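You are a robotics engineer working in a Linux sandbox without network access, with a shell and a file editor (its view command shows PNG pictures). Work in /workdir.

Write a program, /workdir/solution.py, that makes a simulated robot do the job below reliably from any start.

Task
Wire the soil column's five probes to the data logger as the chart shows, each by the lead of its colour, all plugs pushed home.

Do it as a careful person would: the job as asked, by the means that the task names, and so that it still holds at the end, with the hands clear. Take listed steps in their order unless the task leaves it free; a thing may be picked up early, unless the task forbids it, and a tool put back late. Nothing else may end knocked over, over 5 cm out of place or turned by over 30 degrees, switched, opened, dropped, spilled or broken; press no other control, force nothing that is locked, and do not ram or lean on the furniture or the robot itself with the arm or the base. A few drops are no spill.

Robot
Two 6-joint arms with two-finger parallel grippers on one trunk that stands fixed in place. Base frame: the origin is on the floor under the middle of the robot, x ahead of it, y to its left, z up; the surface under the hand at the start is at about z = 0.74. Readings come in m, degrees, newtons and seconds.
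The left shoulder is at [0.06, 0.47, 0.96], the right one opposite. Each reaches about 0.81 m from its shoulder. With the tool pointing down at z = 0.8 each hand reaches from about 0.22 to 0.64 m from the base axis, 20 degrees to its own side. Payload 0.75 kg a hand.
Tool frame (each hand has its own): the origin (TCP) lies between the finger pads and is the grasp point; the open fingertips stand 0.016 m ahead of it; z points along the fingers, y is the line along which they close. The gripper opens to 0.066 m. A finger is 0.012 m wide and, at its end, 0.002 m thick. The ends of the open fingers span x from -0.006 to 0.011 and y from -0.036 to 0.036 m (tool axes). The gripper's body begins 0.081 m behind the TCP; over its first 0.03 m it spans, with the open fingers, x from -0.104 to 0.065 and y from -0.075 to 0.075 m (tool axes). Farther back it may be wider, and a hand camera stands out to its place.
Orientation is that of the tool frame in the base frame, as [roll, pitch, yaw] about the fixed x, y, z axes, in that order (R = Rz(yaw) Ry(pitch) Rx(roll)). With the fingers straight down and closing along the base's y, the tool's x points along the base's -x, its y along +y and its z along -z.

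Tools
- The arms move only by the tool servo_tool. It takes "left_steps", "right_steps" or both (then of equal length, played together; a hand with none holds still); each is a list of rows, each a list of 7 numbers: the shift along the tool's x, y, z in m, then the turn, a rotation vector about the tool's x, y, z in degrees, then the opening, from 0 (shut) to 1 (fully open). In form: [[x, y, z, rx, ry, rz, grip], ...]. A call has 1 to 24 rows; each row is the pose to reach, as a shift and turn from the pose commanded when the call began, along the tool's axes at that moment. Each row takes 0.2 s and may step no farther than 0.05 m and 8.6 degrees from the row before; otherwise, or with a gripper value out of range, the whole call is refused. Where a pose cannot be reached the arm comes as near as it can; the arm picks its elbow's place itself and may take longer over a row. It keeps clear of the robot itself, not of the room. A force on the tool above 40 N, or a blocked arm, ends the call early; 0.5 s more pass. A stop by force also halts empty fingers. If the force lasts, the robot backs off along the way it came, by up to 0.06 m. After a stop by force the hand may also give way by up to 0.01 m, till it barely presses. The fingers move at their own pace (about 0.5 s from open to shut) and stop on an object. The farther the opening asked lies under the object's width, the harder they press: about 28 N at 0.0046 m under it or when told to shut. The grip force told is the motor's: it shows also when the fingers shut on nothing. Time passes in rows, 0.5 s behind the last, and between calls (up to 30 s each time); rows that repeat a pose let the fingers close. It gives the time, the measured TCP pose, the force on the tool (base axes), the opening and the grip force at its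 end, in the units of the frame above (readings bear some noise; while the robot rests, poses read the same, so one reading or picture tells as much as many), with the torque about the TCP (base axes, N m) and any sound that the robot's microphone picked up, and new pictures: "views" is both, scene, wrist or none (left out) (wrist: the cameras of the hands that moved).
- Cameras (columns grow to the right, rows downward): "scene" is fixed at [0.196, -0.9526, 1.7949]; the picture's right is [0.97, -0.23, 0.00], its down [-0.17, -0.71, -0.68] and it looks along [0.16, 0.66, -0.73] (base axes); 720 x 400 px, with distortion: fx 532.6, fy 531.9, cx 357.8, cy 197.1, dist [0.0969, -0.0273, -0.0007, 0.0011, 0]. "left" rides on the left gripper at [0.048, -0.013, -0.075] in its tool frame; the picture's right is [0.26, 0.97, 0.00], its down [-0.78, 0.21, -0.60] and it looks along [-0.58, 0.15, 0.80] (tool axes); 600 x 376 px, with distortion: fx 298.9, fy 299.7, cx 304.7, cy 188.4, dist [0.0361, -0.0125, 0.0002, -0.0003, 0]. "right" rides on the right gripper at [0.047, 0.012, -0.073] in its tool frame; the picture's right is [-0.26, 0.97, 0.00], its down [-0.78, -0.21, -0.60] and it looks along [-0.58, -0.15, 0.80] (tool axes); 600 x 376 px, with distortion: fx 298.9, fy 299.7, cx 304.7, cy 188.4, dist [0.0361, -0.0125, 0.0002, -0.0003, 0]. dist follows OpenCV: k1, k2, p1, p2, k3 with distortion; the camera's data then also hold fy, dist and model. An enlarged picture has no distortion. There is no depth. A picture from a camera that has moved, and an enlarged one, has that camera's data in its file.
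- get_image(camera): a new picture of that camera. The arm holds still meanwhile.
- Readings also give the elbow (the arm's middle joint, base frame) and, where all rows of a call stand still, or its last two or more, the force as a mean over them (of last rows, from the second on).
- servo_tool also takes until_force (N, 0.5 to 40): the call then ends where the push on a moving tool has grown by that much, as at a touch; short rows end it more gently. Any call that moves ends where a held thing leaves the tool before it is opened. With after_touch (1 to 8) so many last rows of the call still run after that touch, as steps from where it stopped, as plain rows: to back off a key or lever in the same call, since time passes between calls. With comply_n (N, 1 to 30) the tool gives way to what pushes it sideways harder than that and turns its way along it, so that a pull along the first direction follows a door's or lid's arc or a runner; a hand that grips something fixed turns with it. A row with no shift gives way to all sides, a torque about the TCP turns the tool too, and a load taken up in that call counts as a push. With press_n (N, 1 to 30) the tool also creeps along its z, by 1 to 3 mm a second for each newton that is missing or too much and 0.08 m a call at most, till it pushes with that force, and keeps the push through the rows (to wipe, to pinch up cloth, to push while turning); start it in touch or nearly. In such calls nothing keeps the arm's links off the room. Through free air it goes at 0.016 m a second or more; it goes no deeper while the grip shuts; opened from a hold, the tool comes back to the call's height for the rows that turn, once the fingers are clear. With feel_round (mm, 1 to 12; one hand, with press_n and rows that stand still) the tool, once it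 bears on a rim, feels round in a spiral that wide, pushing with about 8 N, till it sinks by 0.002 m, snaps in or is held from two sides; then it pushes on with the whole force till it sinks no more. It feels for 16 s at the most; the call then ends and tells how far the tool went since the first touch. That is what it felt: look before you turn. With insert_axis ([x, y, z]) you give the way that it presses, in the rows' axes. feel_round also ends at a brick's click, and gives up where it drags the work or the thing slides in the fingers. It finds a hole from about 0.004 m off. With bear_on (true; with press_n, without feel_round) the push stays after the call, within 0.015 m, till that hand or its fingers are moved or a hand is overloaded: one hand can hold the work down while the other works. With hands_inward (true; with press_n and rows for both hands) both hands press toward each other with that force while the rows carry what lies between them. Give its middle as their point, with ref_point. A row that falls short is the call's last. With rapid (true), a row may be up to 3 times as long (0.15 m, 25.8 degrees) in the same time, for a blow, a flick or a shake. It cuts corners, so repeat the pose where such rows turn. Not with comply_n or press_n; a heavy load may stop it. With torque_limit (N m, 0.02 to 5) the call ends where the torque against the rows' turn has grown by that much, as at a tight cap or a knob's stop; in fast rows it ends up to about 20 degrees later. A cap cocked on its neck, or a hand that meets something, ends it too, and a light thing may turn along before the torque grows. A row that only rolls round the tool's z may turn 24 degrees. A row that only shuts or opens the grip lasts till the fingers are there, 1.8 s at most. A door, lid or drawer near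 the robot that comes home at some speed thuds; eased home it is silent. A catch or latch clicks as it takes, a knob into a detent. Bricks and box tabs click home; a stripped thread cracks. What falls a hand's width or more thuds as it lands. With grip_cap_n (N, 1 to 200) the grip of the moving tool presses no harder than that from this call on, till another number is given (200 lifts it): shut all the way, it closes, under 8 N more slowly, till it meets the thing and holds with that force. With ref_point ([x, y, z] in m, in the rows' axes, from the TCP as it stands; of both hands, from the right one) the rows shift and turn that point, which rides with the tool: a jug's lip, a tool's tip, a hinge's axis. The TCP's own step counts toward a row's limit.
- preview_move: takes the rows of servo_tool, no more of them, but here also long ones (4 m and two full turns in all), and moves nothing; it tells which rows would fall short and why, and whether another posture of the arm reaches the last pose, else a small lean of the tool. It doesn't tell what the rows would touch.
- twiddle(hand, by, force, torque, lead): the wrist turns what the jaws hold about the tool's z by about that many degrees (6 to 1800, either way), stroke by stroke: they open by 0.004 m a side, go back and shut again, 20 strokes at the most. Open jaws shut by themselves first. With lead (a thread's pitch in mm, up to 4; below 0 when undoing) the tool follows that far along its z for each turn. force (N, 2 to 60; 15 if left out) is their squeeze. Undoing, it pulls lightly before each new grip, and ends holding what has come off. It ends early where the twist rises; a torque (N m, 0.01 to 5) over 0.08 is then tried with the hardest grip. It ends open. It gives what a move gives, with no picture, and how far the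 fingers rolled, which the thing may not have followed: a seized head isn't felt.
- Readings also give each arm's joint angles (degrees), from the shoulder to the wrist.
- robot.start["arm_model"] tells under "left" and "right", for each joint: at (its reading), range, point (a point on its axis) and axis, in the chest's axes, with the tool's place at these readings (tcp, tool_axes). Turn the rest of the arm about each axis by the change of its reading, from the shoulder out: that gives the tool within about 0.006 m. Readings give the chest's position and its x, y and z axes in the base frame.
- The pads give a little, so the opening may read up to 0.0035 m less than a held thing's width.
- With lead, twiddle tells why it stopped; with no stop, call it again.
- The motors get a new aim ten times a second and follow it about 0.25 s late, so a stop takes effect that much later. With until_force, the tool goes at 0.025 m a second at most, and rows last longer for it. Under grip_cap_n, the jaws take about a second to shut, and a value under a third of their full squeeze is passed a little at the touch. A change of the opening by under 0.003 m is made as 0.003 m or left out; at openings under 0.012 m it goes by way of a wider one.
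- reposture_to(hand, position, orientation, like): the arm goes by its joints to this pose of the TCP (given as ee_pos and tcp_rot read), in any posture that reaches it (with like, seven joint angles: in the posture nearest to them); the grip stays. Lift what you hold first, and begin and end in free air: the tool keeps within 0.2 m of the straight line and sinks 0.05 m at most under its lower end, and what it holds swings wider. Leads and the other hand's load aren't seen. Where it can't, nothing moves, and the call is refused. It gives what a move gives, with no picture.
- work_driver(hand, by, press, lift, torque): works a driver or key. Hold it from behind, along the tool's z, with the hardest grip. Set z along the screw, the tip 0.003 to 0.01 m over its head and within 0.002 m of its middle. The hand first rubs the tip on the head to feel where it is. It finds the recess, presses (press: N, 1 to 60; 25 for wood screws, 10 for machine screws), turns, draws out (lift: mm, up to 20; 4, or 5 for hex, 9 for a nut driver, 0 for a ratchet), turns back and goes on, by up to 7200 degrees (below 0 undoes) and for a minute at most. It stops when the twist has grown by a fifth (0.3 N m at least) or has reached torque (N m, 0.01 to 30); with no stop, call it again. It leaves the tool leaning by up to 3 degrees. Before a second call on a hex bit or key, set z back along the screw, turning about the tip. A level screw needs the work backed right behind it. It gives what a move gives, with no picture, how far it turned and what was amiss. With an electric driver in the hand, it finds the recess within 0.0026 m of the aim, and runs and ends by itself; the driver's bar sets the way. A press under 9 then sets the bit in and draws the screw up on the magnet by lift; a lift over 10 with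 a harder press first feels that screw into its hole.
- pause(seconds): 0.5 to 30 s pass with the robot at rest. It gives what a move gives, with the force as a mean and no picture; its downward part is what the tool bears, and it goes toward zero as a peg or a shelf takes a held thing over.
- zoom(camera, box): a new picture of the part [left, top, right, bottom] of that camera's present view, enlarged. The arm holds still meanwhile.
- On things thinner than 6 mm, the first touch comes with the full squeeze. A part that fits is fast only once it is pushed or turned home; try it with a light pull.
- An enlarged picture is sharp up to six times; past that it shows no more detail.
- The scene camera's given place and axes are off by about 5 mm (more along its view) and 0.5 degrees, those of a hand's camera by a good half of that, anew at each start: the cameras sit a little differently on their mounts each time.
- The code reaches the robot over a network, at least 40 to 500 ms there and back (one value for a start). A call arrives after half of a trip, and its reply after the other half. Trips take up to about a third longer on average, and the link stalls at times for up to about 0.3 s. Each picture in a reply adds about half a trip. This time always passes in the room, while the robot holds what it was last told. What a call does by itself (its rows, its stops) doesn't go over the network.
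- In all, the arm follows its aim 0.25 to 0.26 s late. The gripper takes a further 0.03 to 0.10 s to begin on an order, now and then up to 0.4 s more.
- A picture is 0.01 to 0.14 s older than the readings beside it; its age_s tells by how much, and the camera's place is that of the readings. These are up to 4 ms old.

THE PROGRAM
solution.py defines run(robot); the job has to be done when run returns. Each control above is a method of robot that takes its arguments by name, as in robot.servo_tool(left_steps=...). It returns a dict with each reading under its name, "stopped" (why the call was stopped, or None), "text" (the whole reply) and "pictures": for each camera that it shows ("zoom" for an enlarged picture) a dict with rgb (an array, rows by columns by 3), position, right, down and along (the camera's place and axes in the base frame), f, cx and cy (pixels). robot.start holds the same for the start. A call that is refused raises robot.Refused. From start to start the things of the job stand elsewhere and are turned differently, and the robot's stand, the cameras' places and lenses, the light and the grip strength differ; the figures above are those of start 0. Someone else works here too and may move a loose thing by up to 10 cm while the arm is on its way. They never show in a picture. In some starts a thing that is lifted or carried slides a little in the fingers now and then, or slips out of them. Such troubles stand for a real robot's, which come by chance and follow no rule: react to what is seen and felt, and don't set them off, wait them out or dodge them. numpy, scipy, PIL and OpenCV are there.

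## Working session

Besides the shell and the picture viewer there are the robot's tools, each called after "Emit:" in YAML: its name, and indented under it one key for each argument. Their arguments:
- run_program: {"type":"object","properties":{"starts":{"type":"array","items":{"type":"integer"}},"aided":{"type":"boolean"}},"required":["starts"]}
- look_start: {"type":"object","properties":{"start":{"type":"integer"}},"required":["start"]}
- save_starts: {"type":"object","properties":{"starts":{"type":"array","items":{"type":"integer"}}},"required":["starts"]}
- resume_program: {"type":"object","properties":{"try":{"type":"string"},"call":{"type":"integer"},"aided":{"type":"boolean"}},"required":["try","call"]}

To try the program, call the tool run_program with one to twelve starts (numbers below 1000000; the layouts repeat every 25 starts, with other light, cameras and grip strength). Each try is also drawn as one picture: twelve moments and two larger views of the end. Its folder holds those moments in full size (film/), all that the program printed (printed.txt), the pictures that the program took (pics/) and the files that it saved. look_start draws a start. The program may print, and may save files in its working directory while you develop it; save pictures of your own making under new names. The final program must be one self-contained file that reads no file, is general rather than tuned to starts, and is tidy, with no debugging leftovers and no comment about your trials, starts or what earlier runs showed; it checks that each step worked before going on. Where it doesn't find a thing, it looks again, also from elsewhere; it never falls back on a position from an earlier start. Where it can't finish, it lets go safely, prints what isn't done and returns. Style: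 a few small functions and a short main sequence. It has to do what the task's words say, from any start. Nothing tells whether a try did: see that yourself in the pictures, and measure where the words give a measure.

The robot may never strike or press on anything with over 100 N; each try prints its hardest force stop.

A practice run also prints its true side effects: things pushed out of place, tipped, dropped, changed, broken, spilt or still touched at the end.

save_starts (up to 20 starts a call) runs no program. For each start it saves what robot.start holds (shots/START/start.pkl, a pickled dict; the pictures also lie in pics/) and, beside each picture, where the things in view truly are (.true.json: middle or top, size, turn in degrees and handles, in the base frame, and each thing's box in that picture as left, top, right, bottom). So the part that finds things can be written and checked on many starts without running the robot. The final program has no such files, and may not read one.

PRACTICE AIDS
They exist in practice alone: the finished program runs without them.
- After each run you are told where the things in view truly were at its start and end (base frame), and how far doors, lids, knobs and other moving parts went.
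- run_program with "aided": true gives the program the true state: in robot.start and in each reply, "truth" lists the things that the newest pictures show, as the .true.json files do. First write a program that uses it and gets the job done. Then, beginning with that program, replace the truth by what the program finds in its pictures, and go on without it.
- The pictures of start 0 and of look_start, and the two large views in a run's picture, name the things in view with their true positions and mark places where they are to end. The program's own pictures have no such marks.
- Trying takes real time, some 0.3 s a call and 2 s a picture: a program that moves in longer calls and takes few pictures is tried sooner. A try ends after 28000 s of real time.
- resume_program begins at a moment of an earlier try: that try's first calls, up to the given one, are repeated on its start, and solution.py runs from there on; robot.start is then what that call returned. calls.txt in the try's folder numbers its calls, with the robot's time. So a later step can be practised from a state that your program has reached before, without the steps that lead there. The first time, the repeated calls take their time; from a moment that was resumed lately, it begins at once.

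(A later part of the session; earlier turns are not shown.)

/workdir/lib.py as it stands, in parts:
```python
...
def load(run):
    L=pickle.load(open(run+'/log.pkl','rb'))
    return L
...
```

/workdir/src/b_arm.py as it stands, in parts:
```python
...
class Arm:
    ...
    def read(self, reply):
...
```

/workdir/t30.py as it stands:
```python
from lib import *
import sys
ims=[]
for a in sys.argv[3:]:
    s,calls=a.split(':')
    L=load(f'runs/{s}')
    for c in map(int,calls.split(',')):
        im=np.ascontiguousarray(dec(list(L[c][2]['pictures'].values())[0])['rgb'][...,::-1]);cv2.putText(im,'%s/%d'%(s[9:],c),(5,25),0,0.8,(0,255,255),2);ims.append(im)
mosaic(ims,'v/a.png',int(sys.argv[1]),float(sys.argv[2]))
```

View /workdir/v/a.png

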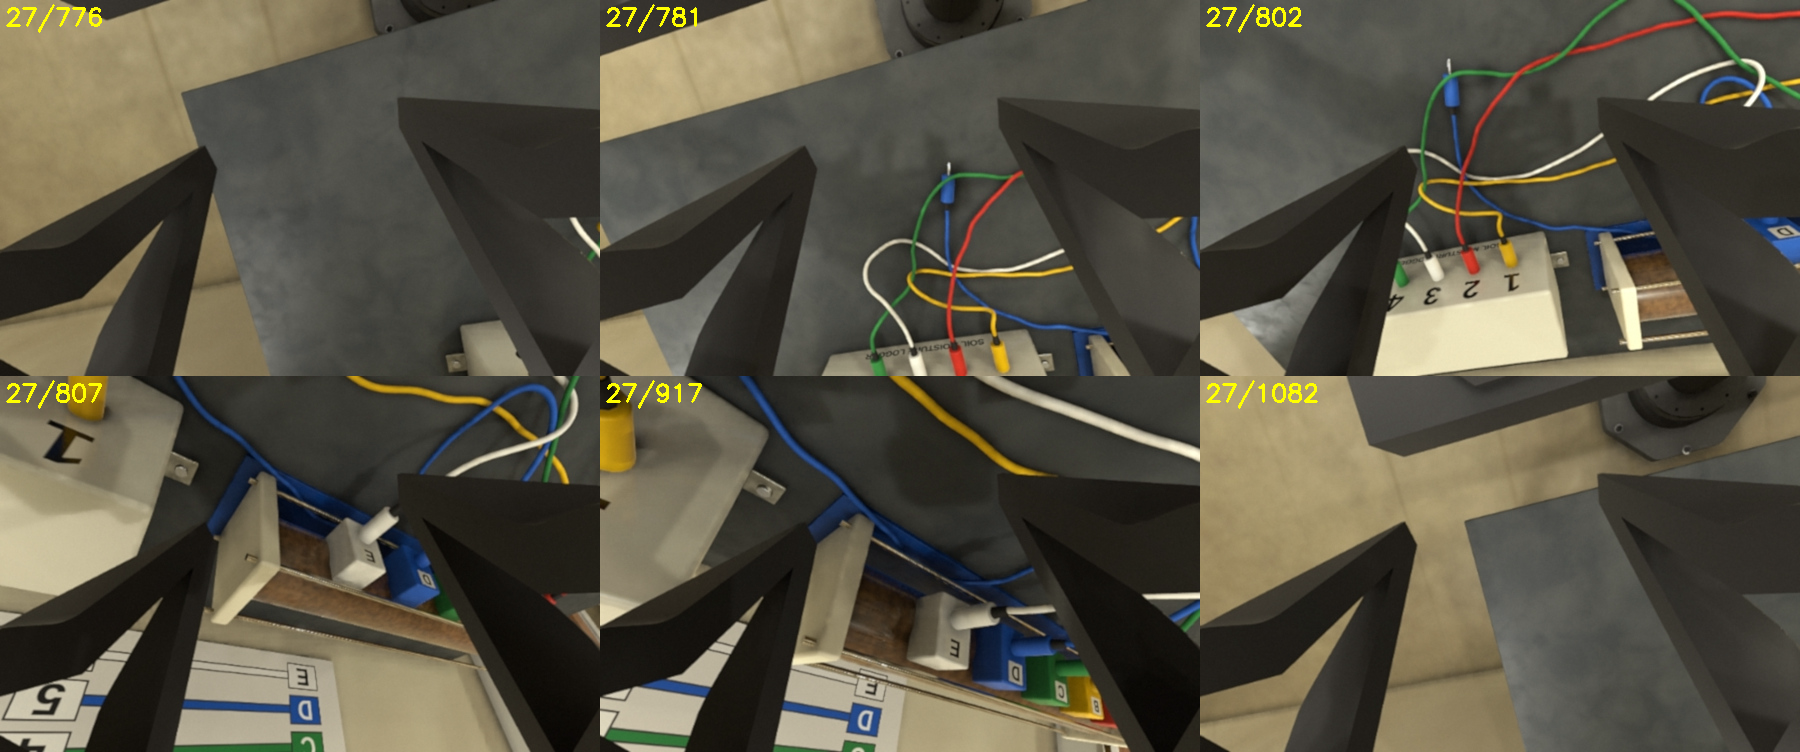

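```bash
cd /workdir; python - <<'E'
import pickle
L=pickle.load(open('/workdir/runs/026_start27/log.pkl','rb'))
for i in (803,804,808,809,810,811):
    o=L[i][2]; print(i,L[i][0],o['stopped'],'|',o['text'][:300].replace('\n',' / '), o['right_joint angles'],o['right_elbow'], o['right_ee_pos'],o['right_tcp_rot'])
E
sed -n '/== right yellow 937/,/== right blue 1074/p' runs/026_start31/out.txt | cut -c1-200 | grep -vE ' r to ' | head -90
```

```text
803 servo_tool None | t: 907.7 / left_ee_pos: [0.2596, 0.4672, 1.0326] / left_tcp_rot: [-178.5, 0.5, -179.6] / left_ft_force: [-0.1, 1.0, 0.6] / left_torque: [0.01, 0.02, 0.05] / left_width: 0.0277 / left_grip_force: 0.0 / left_joint angles: [-0.7, -30.6, 0.0, 123.7, 1.5, 86.5, -0.5] / left_elbow: [-0.0419, 0.4689, 1.248] / right_ee_pos:  [43.4, 71.4, 0.0, 1.7, 1.2, 89.8, -5.2] [0.2801, -0.261, 1.0] [0.5283, -0.0206, 0.896] [-179.6, 17.2, -131.2]
804 pause None | t: 908.9 / left_ee_pos: [0.2596, 0.4672, 1.0326] / left_tcp_rot: [-178.5, 0.5, -179.6] / left_ft_force: [-0.7, 1.5, -0.7] / left_mean force: [0.16, 0.09, 0.2] / left_torque: [-0.03, 0.01, -0.01] / left_width: 0.0277 / left_grip_force: 0.1 / left_joint angles: [-0.7, -30.6, 0.0, 123.7, 1.5, 86.5, -0.5] / left_elbow: [ [43.4, 71.4, 0.0, 1.7, 1.2, 89.8, -5.2] [0.2801, -0.261, 0.999] [0.5285, -0.0206, 0.896] [-179.6, 17.2, -131.2]
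808 servo_tool stopped in row 14 (right hand): the arm was blocked; the commanded pose is now the measured one | t: 915.5 / left_ee_pos: [0.2596, 0.4672, 1.0326] / left_tcp_rot: [-178.5, 0.5, -179.6] / left_ft_force: [0.6, -0.3, -0.3] / left_torque: [0.02, -0.01, -0.01] / left_width: 0.0277 / left_grip_force: 0.1 / left_joint angles: [-0.7, -30.6, 0.0, 123.7, 1.5, 86.5, -0.5] / left_elbow: [-0.0419, 0.4689, 1.248] / right_ee_po [44.7, 71.5, 0.0, 1.6, -4.1, 85.5, -18.0] [0.2761, -0.257, 0.9991] [0.5416, -0.0135, 0.9006] [-169.2, 19.1, -116.0]
809 servo_tool None | t: 916.5 / left_ee_pos: [0.2596, 0.4672, 1.0326] / left_tcp_rot: [-178.5, 0.5, -179.6] / left_ft_force: [0.4, 0.1, -0.4] / left_mean force: [-0.04, -0.05, -0.13] / left_torque: [-0.01, 0.0, 0.01] / left_width: 0.0277 / left_grip_force: 0.1 / left_joint angles: [-0.7, -30.6, 0.0, 123.7, 1.5, 86.5, -0.5] / left_elbow:  [44.7, 71.5, 0.0, 2.1, -4.0, 85.6, -18.0] [0.2761, -0.257, 0.9991] [0.5406, -0.0146, 0.8979] [-169.5, 18.6, -116.1]
810 servo_tool stopped in row 23 (right hand): the arm was blocked; the commanded pose is now the measured one | t: 922.2 / left_ee_pos: [0.2596, 0.4672, 1.0326] / left_tcp_rot: [-178.5, 0.5, -179.6] / left_ft_force: [0.7, -0.3, -0.5] / left_torque: [-0.05, -0.03, 0.04] / left_width: 0.0277 / left_grip_force: 0.0 / left_joint angles: [-0.7, -30.6, 0.0, 123.7, 1.5, 86.5, -0.5] / left_elbow: [-0.0419, 0.4689, 1.248] / right_ee_po [30.5, 65.0, 0.0, 1.4, 18.1, 126.6, 36.6] [0.316, -0.319, 1.0329] [0.4861, -0.1611, 0.9659] [173.3, -19.1, -175.8]
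811 servo_tool None | t: 923.2 / left_ee_pos: [0.2596, 0.4672, 1.0326] / left_tcp_rot: [-178.5, 0.5, -179.6] / left_ft_force: [0.6, 0.0, 0.2] / left_mean force: [-0.11, -0.12, -0.05] / left_torque: [-0.01, -0.02, 0.0] / left_width: 0.0277 / left_grip_force: 0.0 / left_joint angles: [-0.7, -30.6, 0.0, 123.7, 1.5, 86.5, -0.5] / left_elbow:  [30.5, 65.0, 0.0, 1.4, 18.1, 126.6, 36.6] [0.316, -0.319, 1.0329] [0.4861, -0.1612, 0.9659] [173.3, -19.1, -175.8]
== right yellow 937 [ 0.4811 -0.3078  0.7457] -58 1.0 {'yellow': 0.09, 'blue': 0.0, 'white': 0.16}
  close 941 [([0.479, -0.314, 0.747], -63, 0.0, 0.84)]
  plan (0, 15, 0, 0.021) 0.01
  hover 947 [ 0.4777 -0.3121  0.7498] 0.01 -63.9 0.92
  grip 0.0129 [-0.0017  0.001   0.0106] [-1.9 -0.6  3.2]
   held 958 [-1.7  0.  12. ] tilt 14.9 yaw 0.0 0.0 KEPT 0.00
  roll 30
   held 963 [-1.7  0.  12. ] tilt 14.9 yaw 0.0 0.0 KEPT 0.00
   socket [-0.8 -0.2  0.7] 1.0
   held 969 [-1.7  0.  12. ] tilt 14.9 yaw 0.0 0.0 KEPT 0.00
   socket [-0.4 -0.1  0.4] 1.0
   tip [-9.9  2.6 -9.7]
   push 973 3.0 [ -9.1   0.7 -13.4] [-1.3  7.  -1.3] None  
   push 974 5.0 [ -9.1  -0.3 -13.9] [-4.9  5.1 -2.2] None  
   push 975 7.0 [ -9.1  -0.7 -13.9] [-9.5  3.  -4.1] None  
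   push 976 9.0 [ -9.1  -0.8 -13.7] [-9.4  3.9 -4.7] None  
   push 977 11.0 [ -9.1  -0.8 -13.7] [-11.    3.2  -4.5] None  
   push 978 13.0 [ -9.1  -0.8 -13.7] [-12.9   3.6  -3.9] None  
   push 979 15.0 [ -8.9  -1.3 -13.9] [-10.8   3.7  -4. ] None  
   held 983 [-1.7  0.  12. ] tilt 14.9 yaw 0.0 0.0 KEPT 0.00
  entered -8.9 [ -0.8 -13.7]
   held 989 [-1.7  0.  12. ] tilt 14.9 yaw 0.0 0.0 KEPT 0.00
  roll 30
   held 994 [-1.7  0.  12. ] tilt 14.9 yaw 0.0 0.0 KEPT 0.00
   socket [-1.  -0.1  0.8] 0.86
   held 1000 [-1.7  0.  12. ] tilt 14.9 yaw 0.0 0.0 KEPT 0.00
   socket [-0.4 -0.2  0.1] 0.89
   tip [-7.2  2.9 -5.8]
   push 1004 3.0 [-7.2  1.5 -7.2] [0.1 4.8 1.1] None  
   push 1005 5.0 [-6.8 -0.3 -8.1] [-0.4  5.4 -1. ] None  
   push 1006 7.0 [-6.8 -0.7 -8.4] [-4.8  4.  -1. ] None  
   push 1007 9.0 [-6.8 -0.8 -8.4] [-2.5  4.4 -1.5] None  
   push 1008 11.0 [-6.6 -1.  -8.4] [-5.7  5.5 -1.2] None  
   push 1009 13.0 [-6.6 -1.  -8.4] [-10.4   2.9  -2.2] None  
   push 1010 15.0 [-6.4 -1.2 -8.3] [-14.5   2.   -1.7] None  
   held 1014 [-1.7  0.  12. ] tilt 14.9 yaw 0.0 0.0 KEPT 0.00
  entered -6.4 [-1.1 -8.3]
   held 1023 [-1.7  0.  12. ] tilt 14.9 yaw 0.0 0.0 KEPT 0.00
  roll 30
   held 1029 [-1.7  0.  12. ] tilt 14.9 yaw 0.0 0.0 KEPT 0.00
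   socket [-1.  -0.2  0.7] 0.84
   held 1034 [-1.7  0.  12. ] tilt 14.9 yaw 0.0 0.0 KEPT 0.00
   socket [-0.4 -0.   0.1] 0.62
   tip [-4.9  3.  -4.2]
   push 1038 3.0 [-4.8  2.8 -4.5] [-4.   2.8  1.9] None  
   push 1039 5.0 [-4.7  0.8 -5.5] [-7.1  1.6 -0.5] None  
   push 1040 7.0 [-4.6  0.3 -5.7] [-0.8  5.9 -0.3] None  
   push 1041 9.0 [-4.4 -0.6 -5.9] [-2.7  6.  -0.4] None  
   push 1042 11.0 [-4.4 -0.7 -6. ] [-13.6   1.6  -1.8] None  
   push 1043 13.0 [-4.  -0.9 -6. ] [-6.4  5.7 -2.1] None  
   push 1044 15.0 [-3.9 -0.9 -6. ] [-18.8  -1.5  -2.2] None  
   held 1049 [-1.7  0.  12. ] tilt 14.9 yaw 0.0 0.0 KEPT 0.00
  entered -3.7 [-0.8 -5.8]
TROUBLE 1050 the yellow plug would not go in
== right blue 1074 [ 0.3861 -0.2671  0.7464] -99 1.0 {'blue': 0.0, 'white': 0.0, 'yellow': 0.0}
```

```bash
cd /workdir; python t30.py 3 1.0 026_start31:941,947,958,963,969,983
```

```text
(no output)
```

View /workdir/v/a.png

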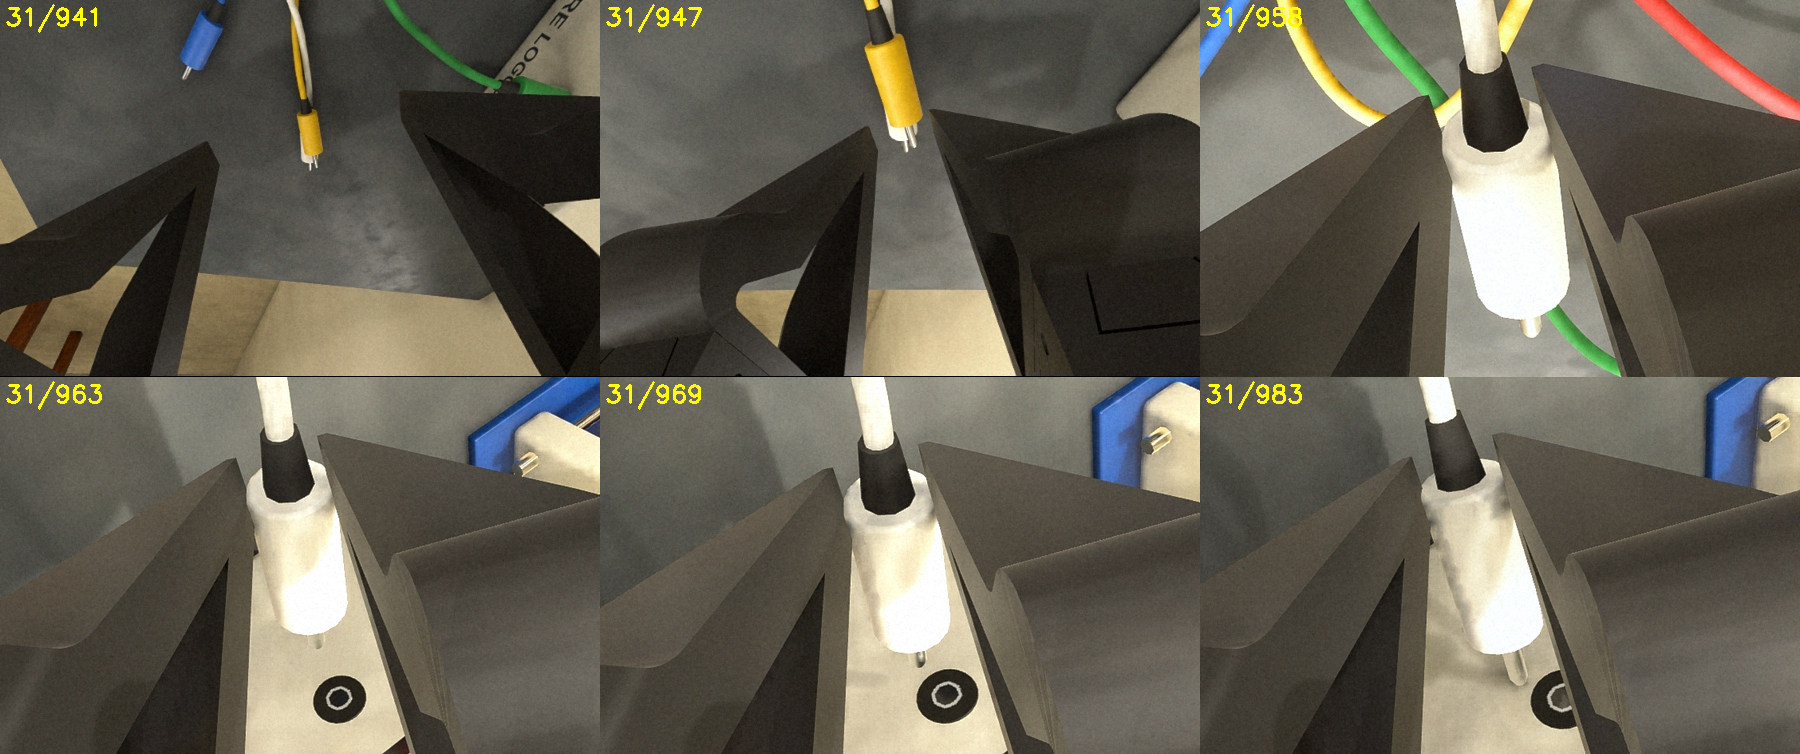

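```bash
cd /workdir; grep -c 'held' runs/02[56]_*/out.txt | tr '\n' ' '; echo; for f in runs/02[3-6]_*/out.txt; do awk -v f=$f '/^   held/{l=$0} /^  roll/{split(l,a," "); if (l ~ /KEPT/) print f, l; }' $f; done | cut -c1-150 | head -30; python - <<'E'
import glob,re,numpy as np
q=[]
for f in glob.glob('/workdir/runs/02[56]_*/out.txt'):
    ls=open(f).read().split('\n')
    for i,l in enumerate(ls):
        if l.startswith('  roll'):
            m=re.search(r'yaw \S+ (\S+)',ls[i-1]); q.append(float(m.group(1)))
print(len(q),np.sort(q)[:20])
E
```

```text
runs/025_start14/out.txt:43 runs/025_start16/out.txt:31 runs/025_start17/out.txt:44 runs/025_start18/out.txt:40 runs/026_start25/out.txt:33 runs/026_start26/out.txt:34 runs/026_start27/out.txt:31 runs/026_start28/out.txt:39 runs/026_start30/out.txt:31 runs/026_start31/out.txt:52 runs/026_start33/out.txt:45 runs/026_start35/out.txt:32 runs/026_start39/out.txt:35 runs/026_start41/out.txt:35 runs/026_start47/out.txt:30 runs/026_start48/out.txt:38 
runs/024_start18/out.txt    held 7583 [-0.9  0.  12. ] tilt 15.3 yaw 0.0 0.0 KEPT 0.00
runs/026_start28/out.txt    held 862 [-0.7  0.  12. ] tilt 15.2 yaw -0.0 0.0 KEPT 0.00
runs/026_start31/out.txt    held 760 [-0.9  0.  12. ] tilt 15.4 yaw 0.0 0.0 KEPT 0.00
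runs/026_start31/out.txt    held 958 [-1.7  0.  12. ] tilt 14.9 yaw 0.0 0.0 KEPT 0.00
runs/026_start31/out.txt    held 989 [-1.7  0.  12. ] tilt 14.9 yaw 0.0 0.0 KEPT 0.00
runs/026_start31/out.txt    held 1023 [-1.7  0.  12. ] tilt 14.9 yaw 0.0 0.0 KEPT 0.00
191 [0.   0.   0.   0.   0.   0.41 0.41 0.42 0.42 0.45 0.45 0.47 0.47 0.48
 0.52 0.55 0.58 0.58 0.58 0.59]
```

```bash
cd /workdir; for f in runs/02[56]_*/out.txt; do awk -v f=${f:5:11} '/^==/{c=$2" "$3} /^   push/{p=$0} /^   held/{h=$0} /^  entered/{print f,c; print "    ",p; print "    ",h; print "    ",$0; n=1} /^   seat/&&n{print "    ",$0; n=0}' $f; done | cut -c1-130
```

```text
025_start14 left yellow
        push 174 17.0 [22.3 -1.   5.9] [-16.8   1.4   4.1] None  
        held 185 [-3.2  1.3 17.3] tilt 17.2 yaw 5.7 0.53 
       entered 24.8 [ 4.5 14.9]
025_start14 left blue
        push 174 17.0 [22.3 -1.   5.9] [-16.8   1.4   4.1] None  
        held 265 [-2.6  0.2 12. ] tilt 13.7 yaw -0.3 0.77 KEPT 0.56
       entered 12.7 [-0.  -0.4]
        seat 271 [4.  3.5 3.5 3.5 3.5] 1.0
025_start14 left white
        push 361 17.0 [16.9  0.5 -0.5] [-18.2   3.9  -0.2] None SNAP 
        held 469 [-2.1  0.7 10.8] tilt 14.6 yaw 0.2 0.69 KEPT 0.50
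       entered 12.0 [-0.3 -0.9]
        seat 475 [4.8 4.5 4.3 4.3 4.5] 1.0
025_start14 left red
        push 590 16.0 [15.6  0.2 -0.1] [-16.8   3.1   1. ] None SNAP 
        held 663 [-3.7  0.2 12.1] tilt 13.4 yaw 0.1 0.7 KEPT 0.58
       entered 11.9 [ 0.  -0.3]
        seat 669 [4.  3.5 3.8 3.8 4. ] 1.0
025_start14 right blue
        push 753 23.0 [16.8 -0.4 -0.1] [-22.3  -5.2  -4.6] None SNAP 
        held 909 [-2.2 -0.4 14.2] tilt 12.5 yaw -0.2 0.75 
       entered 11.2 [-0.1  0.6]
        seat 915 [4.5 4.3 4.  4.3 4.5] 1.0
025_start14 right red
        push 1039 27.0 [16.2 -0.3  1.5] [-23.2  -1.8   0.5] None SNAP 
        held 1106 [-1.3 -0.2 12.9] tilt 13.3 yaw -0.4 0.72 
       entered 11.1 [0.2 0.6]
        seat 1113 [4.8 4.5 4.3 4.  4.3] 1.0
025_start14 right yellow
        push 1197 29.0 [13.1 -0.2 -0.6] [-24.4  -2.2  -1. ] None  
        held 1202 [ 1.8  0.1 11. ] tilt 15.2 yaw -0.0 0.58 
       entered 9.0 [0.3 0.3]
        seat 1209 [5.5 5.5 5.8 6.3 9.5] 1.0
025_start16 left yellow
        push 247 17.0 [14.8  0.7 -1.4] [-13.2   1.   -2.8] None SNAP 
        held 322 [-2.5  0.3 13.7] tilt 0.3 yaw -1.1 0.55 
       entered 8.9 [-0.2  1.7]
        seat 329 [6.3 5.8 5.8 5.8 6. ] 1.0
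025_start16 left white
        push 419 20.0 [14.2  0.2 -0.3] [-12.2  -1.9  -2.2] None SNAP 
        held 494 [-2.3  0.1 13.1] tilt 9.4 yaw -0.0 0.69 
       entered 10.0 [0.2 1.2]
        seat 503 [9.  9.  6.8 6.3 6.3] 1.0
025_start16 right yellow
        push 586 17.0 [15.3 -0.4 -1. ] [-20.8   2.6   0.1] None SNAP 
        held 664 [-2.8 -0.  12.8] tilt 11.2 yaw -0.9 0.75 
       entered 11.1 [0.3 1.1]
        seat 670 [4.  4.  4.  4.5 8. ] 1.0
025_start16 right green
        push 785 16.0 [14.4  0.2  0. ] [-20.4  -3.2  -0.4] None SNAP 
        held 882 [-1.4  0.1 11.1] tilt 13.8 yaw -0.9 0.72 
       entered 10.7 [0.3 0.3]
        seat 891 [5.3 4.5 4.5 4.5 4.5] 0.99
025_start17 left yellow
        push 196 27.0 [19.1  0.5  0.3] [-31.2   4.5  -1.8] None  
        held 205 [-0.7  1.  15.7] tilt 27.4 yaw 2.1 0.47 
       entered 18.1 [  1.9 -10. ]
025_start17 left yellow
        push 196 27.0 [19.1  0.5  0.3] [-31.2   4.5  -1.8] None  
        held 239 [ 0.3  0.9 14.6] tilt 16.2 yaw 2.8 0.7 KEPT 0.45
       entered 8.4 [ 0.  -2.1]
        seat 246 [] 0.61
025_start17 left green
        push 318 17.0 [15.9 -0.3 -0. ] [-24.2   5.3   1.2] None SNAP 
        held 391 [-1.2  0.6 12.7] tilt 13.9 yaw 0.4 0.77 KEPT 0.64
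       entered 12.1 [ 0.1 -0.4]
        seat 400 [4.5 4.3 4.3 4.3 4.8] 0.99
025_start17 left yellow
        push 478 17.0 [15.8 -0.  -0.8] [-14.4   0.7  -0.5] None SNAP 
        held 554 [-0.2  0.2 16. ] tilt 22.4 yaw 0.3 0.73 KEPT 0.59
       entered 10.4 [-0.1  0.4]
        seat 561 [5.3 5.  5.  5.  5.5] 1.0
025_start17 right red
        push 634 15.0 [16.   0.3 -0.8] [-19.1   3.6   0.2] None SNAP 
        held 771 [-2.1 -0.3 15.2] tilt 12.2 yaw -0.2 0.78 
       entered 12.4 [ 0.1 -0. ]
        seat 780 [4.  3.8 3.8 4.  4.3] 1.0
025_start17 right white
        push 869 15.0 [14.7 -0.2  0.3] [-12.2  -2.5   0.4] None SNAP 
        held 946 [-4.3 -0.4 16.3] tilt 12.2 yaw -0.6 0.64 KEPT 0.62
       entered 10.7 [-0.4 -0.3]
        seat 954 [7.3 6.5 6.3 6.3 6.3] 1.0
025_start17 right yellow
        push 1047 17.0 [17.  -0.5 -0.7] [-22.3  -3.2  -2.4] None SNAP 
        held 1118 [-3.7 -0.3 13.6] tilt 11.7 yaw -0.2 0.83 
       entered 12.1 [0.3 0.1]
        seat 1129 [4.3 4.3 4.3 5.  8.3] 1.0
025_start18 left red
        push 178 19.0 [16.4  0.6 -0.2] [-18.3   3.   -0.8] None SNAP 
        held 257 [-2.4  0.1 11.7] tilt 13.5 yaw 0.1 0.72 KEPT 0.62
       entered 13.9 [ 0.3 -0.2]
        seat 263 [1.8 1.5 1.5 1.8 2.3] 1.0
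025_start18 left yellow
        push 355 29.0 [10.6  0.4 -1.2] [-34.1   4.3   0. ] None  
        held 361 [-2.5  0.1 16.3] tilt 4.5 yaw -0.1 0.58 
       entered 10.2 [ 0.2 -0. ]
        seat 370 [7.5 7.3 7.  7.  7.3] 1.0
025_start18 left blue
        push 381 19.0 [13.1 -0.4  0.6] [-16.1  -0.3   0.6] None SNAP 
        held 454 [-3.   0.4 12.3] tilt 13.2 yaw -0.4 0.77 KEPT 0.59
       entered 9.4 [-0.2  0. ]
        seat 462 [ 9.3 10.   7.   6.3  6. ] 1.0
025_start18 left white
        push 544 15.0 [ 1.1 -0.  -2.2] [-21.7   5.3   1.5] None  
        held 550 [-1.8 -0.2 11.5] tilt 14.5 yaw 0.3 0.7 KEPT 0.48
       entered 1.0 [-0.6 -2. ]
025_start18 left white
        push 544 15.0 [ 1.1 -0.  -2.2] [-21.7   5.3   1.5] None  
        held 588 [-1.6 -0.1 11.7] tilt 12.8 yaw 0.0 0.73 KEPT 0.58
       entered 9.3 [-0.9 -0.5]
        seat 594 [11.  11.5  5.5  5.3  5.3] 1.0
025_start18 right red
        push 684 17.0 [15.   1.   1.3] [-25.6  -5.3   2.1] None SNAP 
        held 761 [-1.2  0.4 15.2] tilt 13.7 yaw 0.3 0.75 
       entered 9.2 [0.3 0.8]
        seat 767 [5.5 5.5 5.8 6.  6.8] 1.0
025_start18 right green
        push 850 16.0 [16.1 -0.2  0.1] [-20.7  -3.4   0.2] None SNAP 
        held 923 [-1.   0.4 11. ] tilt 15.4 yaw -0.1 0.69 
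       entered 11.7 [-0.2  0.1]
        seat 931 [4.5 4.  3.8 3.8 3.8] 0.99
026_start26 left white
        push 493 15.0 [ 1.1  0.6 -2.8] [-21.    5.7   3.7] None  
        held 502 [-1.8  0.3 11.8] tilt 13.9 yaw 0.3 0.66 KEPT 0.47
       entered 1.1 [-1.1 -1.9]
        seat 553 [3.8 4.5 0.5 0.3 0.3] 1.0
026_start28 right green
        push 994 25.0 [19.5 -1.   0. ] [-32.   -7.   -1.6] None  
        held 1001 [ 0.  -0.7 16.8] tilt 25.7 yaw -1.9 0.73 
       entered 15.2 [ -2.5 -10.7]
026_start28 right green
        push 1043 29.0 [ 9.2 -1.1 -1.6] [-29.9  -5.7  -3.1] None  
        held 1054 [ 2.3 -0.6 14.1] tilt 22.8 yaw -2.3 0.72 KEPT 0.44
       entered 10.7 [ 0.1 -1. ]
        seat 1065 [] 0.75
026_start30 left green
        push 539 29.0 [14.9  0.  -0.9] [-30.    6.3  -1.2] None  
        held 548 [ 2.4  0.6 12.3] tilt 12.9 yaw 0.3 0.62 
       entered 12.8 [ 0.  -0.3]
        seat 555 [4.8 4.5 4.5 4.5 4.8] 1.0
026_start31 right red
        push 582 29.0 [13.4  0.2 -1. ] [-27.8   0.8  -1.8] None  
        held 591 [-5.7  0.  13.4] tilt 10.3 yaw 0.4 0.69 
       entered 14.0 [ 0.5 -0.4]
        seat 598 [4.3 4.  4.  4.3 4.8] 1.0
026_start31 right white
        push 781 15.0 [ 0.1  0.9 -1.1] [-22.5   0.   -0.4] None  
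        held 787 [-0.9  0.  12. ] tilt 15.4 yaw 0.0 0.0 KEPT 0.00
       entered 0.3 [ 1.1 -1.1]
026_start31 right yellow
        push 979 15.0 [ -8.9  -1.3 -13.9] [-10.8   3.7  -4. ] None  
        held 983 [-1.7  0.  12. ] tilt 14.9 yaw 0.0 0.0 KEPT 0.00
       entered -8.9 [ -0.8 -13.7]
026_start31 right yellow
        push 1010 15.0 [-6.4 -1.2 -8.3] [-14.5   2.   -1.7] None  
        held 1014 [-1.7  0.  12. ] tilt 14.9 yaw 0.0 0.0 KEPT 0.00
       entered -6.4 [-1.1 -8.3]
026_start31 right yellow
        push 1044 15.0 [-3.9 -0.9 -6. ] [-18.8  -1.5  -2.2] None  
        held 1049 [-1.7  0.  12. ] tilt 14.9 yaw 0.0 0.0 KEPT 0.00
       entered -3.7 [-0.8 -5.8]
        seat 1135 [-0.5 -0.7 -0.7 -0.7 -0.5] 0.99
026_start31 right white
        push 1198 15.0 [2.3 2.4 0.4] [-25.1  -4.4   5. ] None  
        held 1205 [-0.8  0.  11.9] tilt 15.1 yaw -0.4 0.72 KEPT 0.58
       entered 2.3 [ 2.8 -0.2]
        seat 1252 [-0.5 -0.7 -1.  -1.  -0.5] 1.0
026_start33 right yellow
        push 697 15.0 [ 0.6 -0.7 -3.3] [-17.9  -3.2   1.4] None  
        held 706 [-0.6  0.4  9.9] tilt 14.5 yaw -0.1 0.78 
       entered -0.1 [-0.4 -3.5]
        seat 760 [-1.  -1.2 -1.2 -1.   3.8] 1.0
026_start33 right white
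        push 997 15.0 [ 0.3 -0.1 -2.1] [-22.3  -6.1  -1. ] None  
        held 1003 [-1.7 -0.1 11.1] tilt 15.2 yaw -0.6 0.61 KEPT 0.47
       entered 0.2 [ 0.2 -1.7]
        seat 1047 [ 0.  -0.2 -0.2  0.   0.3] 1.0
026_start33 right red
        push 1156 15.0 [ 0.8  3.5 -1.3] [-12.4   2.4   2.2] None  
        held 1162 [-3.3  0.1 10.6] tilt 15.4 yaw -0.2 0.83 
       entered 0.5 [ 5.7 -0.1]
        seat 1217 [-0.5 -0.7 -0.7 -0.7  0. ] 1.0
026_start39 left red
        push 419 29.0 [10.1 -0.5 -1. ] [-26.8  -0.5  -2.1] None  
        held 429 [ 1.4  0.5 13.6] tilt 27.3 yaw 3.1 0.69 KEPT 0.48
       entered 11.9 [-0.8 -0.6]
        seat 439 [] 0.57
026_start41 left yellow
        push 272 29.0 [11.   0.4 -0.9] [-0.2  1.2  0.8] stopped in row 1 (left hand): the force on the tool passed its limit at 40
        held 274 [-4.1  0.5 14.7] tilt 4.3 yaw -0.4 0.69 KEPT 0.56
       entered 10.9 [ 0.4 -0.8]
        seat 281 [6.5 6.3 6.  6.  6.3] 1.0
026_start41 right white
        push 982 15.0 [ 1.2 -0.1 -1.1] [-16.7  -2.6  -0.9] None  
        held 990 [-1.2  0.9  9.1] tilt 10.8 yaw 0.9 0.53 KEPT 0.48
       entered 1.0 [ 0.1 -0.2]
        seat 1042 [1.  0.5 0.3 0.3 0.3] 1.0
026_start48 left green
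        push 186 29.0 [11.5  0.1 -1.6] [-24.7   1.3   2. ] None  
        held 192 [-2.2  1.1 14. ] tilt 6.6 yaw -0.0 0.69 
       entered 11.4 [0.6 0.2]
        seat 198 [6.8 6.5 6.5 6.5 6.8] 0.99
026_start48 left yellow
        push 290 29.0 [11.3  0.  -1.7] [-35.8   4.8  -2.2] None  
        held 297 [-1.   1.1 15.3] tilt 5.2 yaw -0.0 0.58 
       entered 10.0 [0.6 1.6]
        seat 304 [6.5 6.3 6.3 6.3 6.5] 1.0
026_start48 left blue
        push 379 15.0 [ 2.2 -3.5 -1.2] [-17.5   0.6   1.8] None  
        held 385 [-2.2  1.  13.9] tilt 11.3 yaw -0.1 0.73 KEPT 0.53
       entered 2.0 [-3.3 -1.5]
        seat 438 [-0.7 -1.  -1.  -1.  -0.7] 1.0
026_start48 left red
        push 505 29.0 [12.4  0.6 -1.2] [-31.8   3.2  -1.3] None  
        held 510 [-3.1  1.  14.5] tilt 4.7 yaw -0.0 0.62 
       entered 12.8 [0.5 1.2]
        seat 518 [4.5 4.5 4.5 4.5 5. ] 1.0
```

```bash
cd /workdir; python t30.py 3 1.0 026_start28:1001,1054,1065 026_start39:429,439 025_start17:239;  sed -n '/held 1001/,/seat 1065/p' runs/026_start28/out.txt | cut -c1-170; echo;  sed -n '/== left red/,/seat 439/p' runs/026_start39/out.txt | tail -42| cut -c1-170
```

```text
   held 1001 [ 0.  -0.7 16.8] tilt 25.7 yaw -1.9 0.73 
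  entered 15.2 [ -2.5 -10.7]
   1006 r to [ 0.5025 -0.2305  0.8066] err [ 0.2 -2.3 -6.6] [-0.4  0.5 -0.3] F [ 7.7  4.5 -2.3] w 0.0127 t 1343.5  []
   1007 r to [ 0.4435 -0.2612  0.845 ] err [-0.1 -2.1  2.8] [-0.2 -0.2  0.1] F [ 5.5  2.9 -2.5] w 0.0127 t 1346.5  []
   held 1010 [ 1.8 -0.6 14.6] tilt 24.0 yaw -2.4 0.7 
  roll 0
   1011 r to [ 0.4751 -0.2305  0.8326] err [-0.9  0.8  2.5] [-0.1 -0.3  0.2] F [ 5.6  4.6 -2.8] w 0.0127 t 1352.6  []
   1012 r to [ 0.5101 -0.2303  0.8076] err [0.9 1.2 7.2] [ 0.4 -0.5  0.3] F [-5.9 -3.7  2.2] w 0.0127 t 1354.1  []
   held 1019 [ 1.9 -0.4 14.2] tilt 24.8 yaw -2.6 0.69 
   socket [-0.2 -0.1  0.2] 0.97
   1020 r to [ 0.527  -0.2305  0.8075] err [-0.5  0.4 -0.2] [-0.3  0.2  0.1] F [-5.9 -3.3  0.8] w 0.0127 t 1363.0  []
   held 1024 [ 2.3 -0.6 14.1] tilt 22.8 yaw -2.3 0.72 
   socket [-0.2 -0.  -0.1] 0.94
   1025 r to [ 0.5357 -0.2303  0.8076] err [-0.2 -0.3 -1.7] [-0.  -0.   0.1] F [-7.2 -3.4  1.7] w 0.0127 t 1368.2  []
   1026 r to [ 0.5407 -0.2303  0.8076] err [-0.6  0.3 -1.3] [-0.   0.3  0.1] F [-7.5 -4.7  0.4] w 0.0127 t 1369.1  []
   1027 r to [ 0.5437 -0.2303  0.8076] err [ 0.  -1.  -1.2] [-0.2  0.2 -0.2] F [-7.1 -4.8  0.9] w 0.0127 t 1370.1  []
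   tip [-2.  -1.2 -1.3]
   push 1028 3.0 [ 0.2 -0.8  0.5] [-7.3 -3.4  0.8] None  
   push 1029 3.0 [ 2.  -0.6 -0.4] [-7.4 -3.7  0.8] None  
   push 1030 3.0 [ 4.1  0.1 -0.1] [-7.  -4.   0.4] None  
   push 1031 3.0 [ 6.3 -0.9 -0.1] [-7.9 -4.2  1. ] None  
   push 1032 3.0 [ 7.1 -0.8 -0.6] [-9.3 -5.2  1.4] None  
   push 1033 6.0 [ 7.2 -0.8 -0.7] [-12.   -4.4   1.1] None  
   push 1034 9.0 [ 7.5 -1.1 -0.7] [-11.5  -2.1   3.5] None  
   push 1035 12.0 [ 7.8 -0.9 -1. ] [-21.5  -7.4   2.6] None  
   push 1036 15.0 [ 7.9 -1.  -1.4] [-23.6  -8.    1.6] None  
   push 1037 17.0 [ 8.1 -0.9 -1.4] [-21.7  -4.    1.5] None  
   push 1038 19.0 [ 8.2 -1.1 -1.5] [-23.8  -3.4  -0.4] None  
   push 1039 21.0 [ 8.3 -1.1 -1.5] [-26.8  -5.5   0.1] None  
   push 1040 23.0 [ 8.4 -1.1 -1.4] [-24.   -3.1   0.5] None  
   push 1041 25.0 [ 8.6 -1.2 -1.5] [-22.2  -2.5  -0.2] None  
   push 1042 27.0 [ 8.8 -1.2 -1.5] [-26.8  -4.4  -1.8] None  
   push 1043 29.0 [ 9.2 -1.1 -1.6] [-29.9  -5.7  -3.1] None  
   held 1054 [ 2.3 -0.6 14.1] tilt 22.8 yaw -2.3 0.72 KEPT 0.44
  entered 10.7 [ 0.1 -1. ]
   1057 r to [ 0.5404 -0.2298  0.8495] err [ 0.  -1.2 -7.3]  F [ 7.6  3.7 -2.2] w 0.0238 t 1401.8  []
   1058 r to [ 0.5407 -0.2306  0.8579] err [-0.8  1.4  6.2] [ 0.4 -0.1  0. ] F [-7.2 -3.6 -0.2] w 0.0277 t 1403.6  []
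   seat 1065 [] 0.75

   push 1003 3.0 [5.1 0.1 0.5] [-14.   -8.9   3.6] None  
   push 1004 6.0 [ 8.  -0.2  0.3] [-11.1  -6.8   2.6] None  
   push 1005 6.0 [9.4 0.1 0.2] [-17.4 -10.7   4.7] None  
   push 1006 6.0 [ 9.7  0.5 -0.8] [-16.9 -10.    4.7] None  
   push 1007 9.0 [ 9.8  0.6 -1. ] [-14.   -6.5   4.9] None  
   push 1008 12.0 [10.7  0.6 -0.9] [-19.9  -7.4   3.3] None  
   push 1009 12.0 [10.8  0.7 -1. ] [-23.1 -10.    3.3] None  
   push 1010 15.0 [11.1  0.5 -1. ] [-22.2  -6.7   2.5] None  
   push 1011 17.0 [11.2  0.5 -1. ] [-18.7  -3.3   1.9] None  
   push 1012 19.0 [11.5  0.4 -1. ] [-26.8  -8.3   0.9] None  
   push 1013 21.0 [13.9 -0.1 -0.2] [-16.6  -1.1  -1.3] None SNAP 
   1021 r to [ 0.5074 -0.0997  0.8502] err [-0.2 -0.7 -8.1]  F [ 9.2  7.1 -2.6] w 0.0235 t 1146.7  []
   1022 r to [ 0.4966 -0.104   0.8567] err [ 0.3 -1.3  0.3] [-0.4 -0.1  0. ] F [ 9.3  7.6 -1.9] w 0.0275 t 1148.0  []
   seat 1024 [-0.2 -0.2 -0.2 -0.2  0.3] 1.0
   1025 r to [ 0.4967 -0.1053  0.88  ] err [-1.4 -0.7  1.2]  F [-0.7 -1.  -3.6] w 0.0275 t 1150.0  []
   1026 r to [ 0.27 -0.47  1.03] err [-2.4 -1.5  1.6] [ 1.5 -1.7  0. ] F [5.2 0.4 2.1] w 0.0275 t 1154.3  []
   1027 l to [0.4186 0.09   0.8938] err [1.3 0.2 2.5] [ 0.9 -1.1  0.1] F [-5.1  6.5  1.3] w 0.0275 t 1158.6  []
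   1028 l to [0.5008 0.1067 0.8548] err [-1.8 -3.1  0.1] [-0.1  0.4 -0.2] F [-7.8  6.8 -0.1] w 0.0275 t 1160.2  []
   seat 1033 [ 0.3 -0.2 -0.2 -0.2  0. ] 1.0
   1034 l to [0.5008 0.16   0.857 ] err [-1.1  0.6 -8.5] [0.2 0.9 0.2] F [ 9.1 -6.2 -3.6] w 0.0275 t 1166.2  []
   seat 1038 [ 0.  -0.5 -0.5 -0.5 -0.2] 1.0
   1039 l to [0.5009 0.23   0.857 ] err [ 2.4 -0.2  1.8] [-0.5 -0.1 -0.1] F [ 8.8 -5.7 -2.8] w 0.0275 t 1171.2  []
   seat 1042 [ 0.  -0.5 -0.5 -0.5 -0.2] 0.99
   1043 l to [0.5009 0.3    0.857 ] err [0.1 0.7 1. ] [-0.6  0.3  0.1] F [ 9.  -5.1 -2.2] w 0.0275 t 1175.1  []
   seat 1047 [-0.2 -0.5 -0.5 -0.5 -0.2] 1.0
   1048 l to [0.5009 0.37   0.857 ] err [-0.1  1.3  1.9] [-0.7 -0.1  0.3] F [ 8.8 -2.1 -1.5] w 0.0275 t 1180.1  []
   seat 1051 [-0.2 -0.5 -0.2 -0.2  0.3] 1.0
   1052 l to [0.5005 0.3716 0.88  ] err [-0.8  0.8  2.2]  F [ 0.5  1.8 -4.7] w 0.0275 t 1183.1  []
   1053 l to [0.27 0.47 1.03] err [-1.5  0.   2.9] [-0.8 -1.4 -0. ] F [ 7.4 -0.8  2.4] w 0.0275 t 1186.1  []
   1054 r to [ 0.4186 -0.2663  0.8958] err [-2.5 -2.4 -0.3] [-0.5 -0.2 -0.2] F [-4.7 -3.1  1.4] w 0.0275 t 1189.3  []
   1055 r to [ 0.5008 -0.2673  0.8589] err [0.  1.1 1. ] [-0.1 -0.3  0.2] F [-7.  -3.2 -0.2] w 0.0275 t 1191.1  []
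   seat 1059 [-0.5 -0.5 -0.7 -0.5 -0.2] 0.99
   1060 r to [ 0.4996 -0.2223  0.8589] err [-0.6 -0.9 -2.5] [-0.6  0.3  0. ] F [-7.8 -4.6  1.2] w 0.0275 t 1195.9  []
   seat 1066 [-0.2 -0.5 -0.7 -0.5 -0.2] 0.99
   1067 r to [ 0.4985 -0.1773  0.8589] err [-0.6 -1.2 -2. ] [-0.4  0.5  0. ] F [-7.7 -6.  -0.3] w 0.0275 t 1202.8  []
   seat 1072 [-0.2 -0.5 -0.5 -0.5 -0.2] 1.0
   1073 r to [ 0.4973 -0.1323  0.8589] err [-0.2 -0.6 -1.7] [-0.6  0.2 -0.3] F [-8.2 -7.7 -0.4] w 0.0275 t 1208.6  []
   seat 1077 [ 0.  -0.2 -0.5 -0.5 -0.2] 1.0
   1078 r to [ 0.4966 -0.104   0.8567] err [-0.6 -0.8 -9.3] [-1.   0.7 -0.2] F [ 8.1  7.1 -1.5] w 0.0275 t 1213.6  []
   seat 1080 [-0.2 -0.5 -0.5 -0.2  0.3] 1.0
   1081 r to [ 0.4959 -0.1048  0.88  ] err [ 0.8  0.9 -0.8]  F [-0.5 -0.7 -3.7] w 0.0275 t 1215.6  []
   1082 r to [ 0.27 -0.47  1.03] err [-1.6 -2.2  3.6] [ 1.2 -1.4  0.2] F [ 5.2 -0.1  1. ] w 0.0275 t 1220.0  []
```

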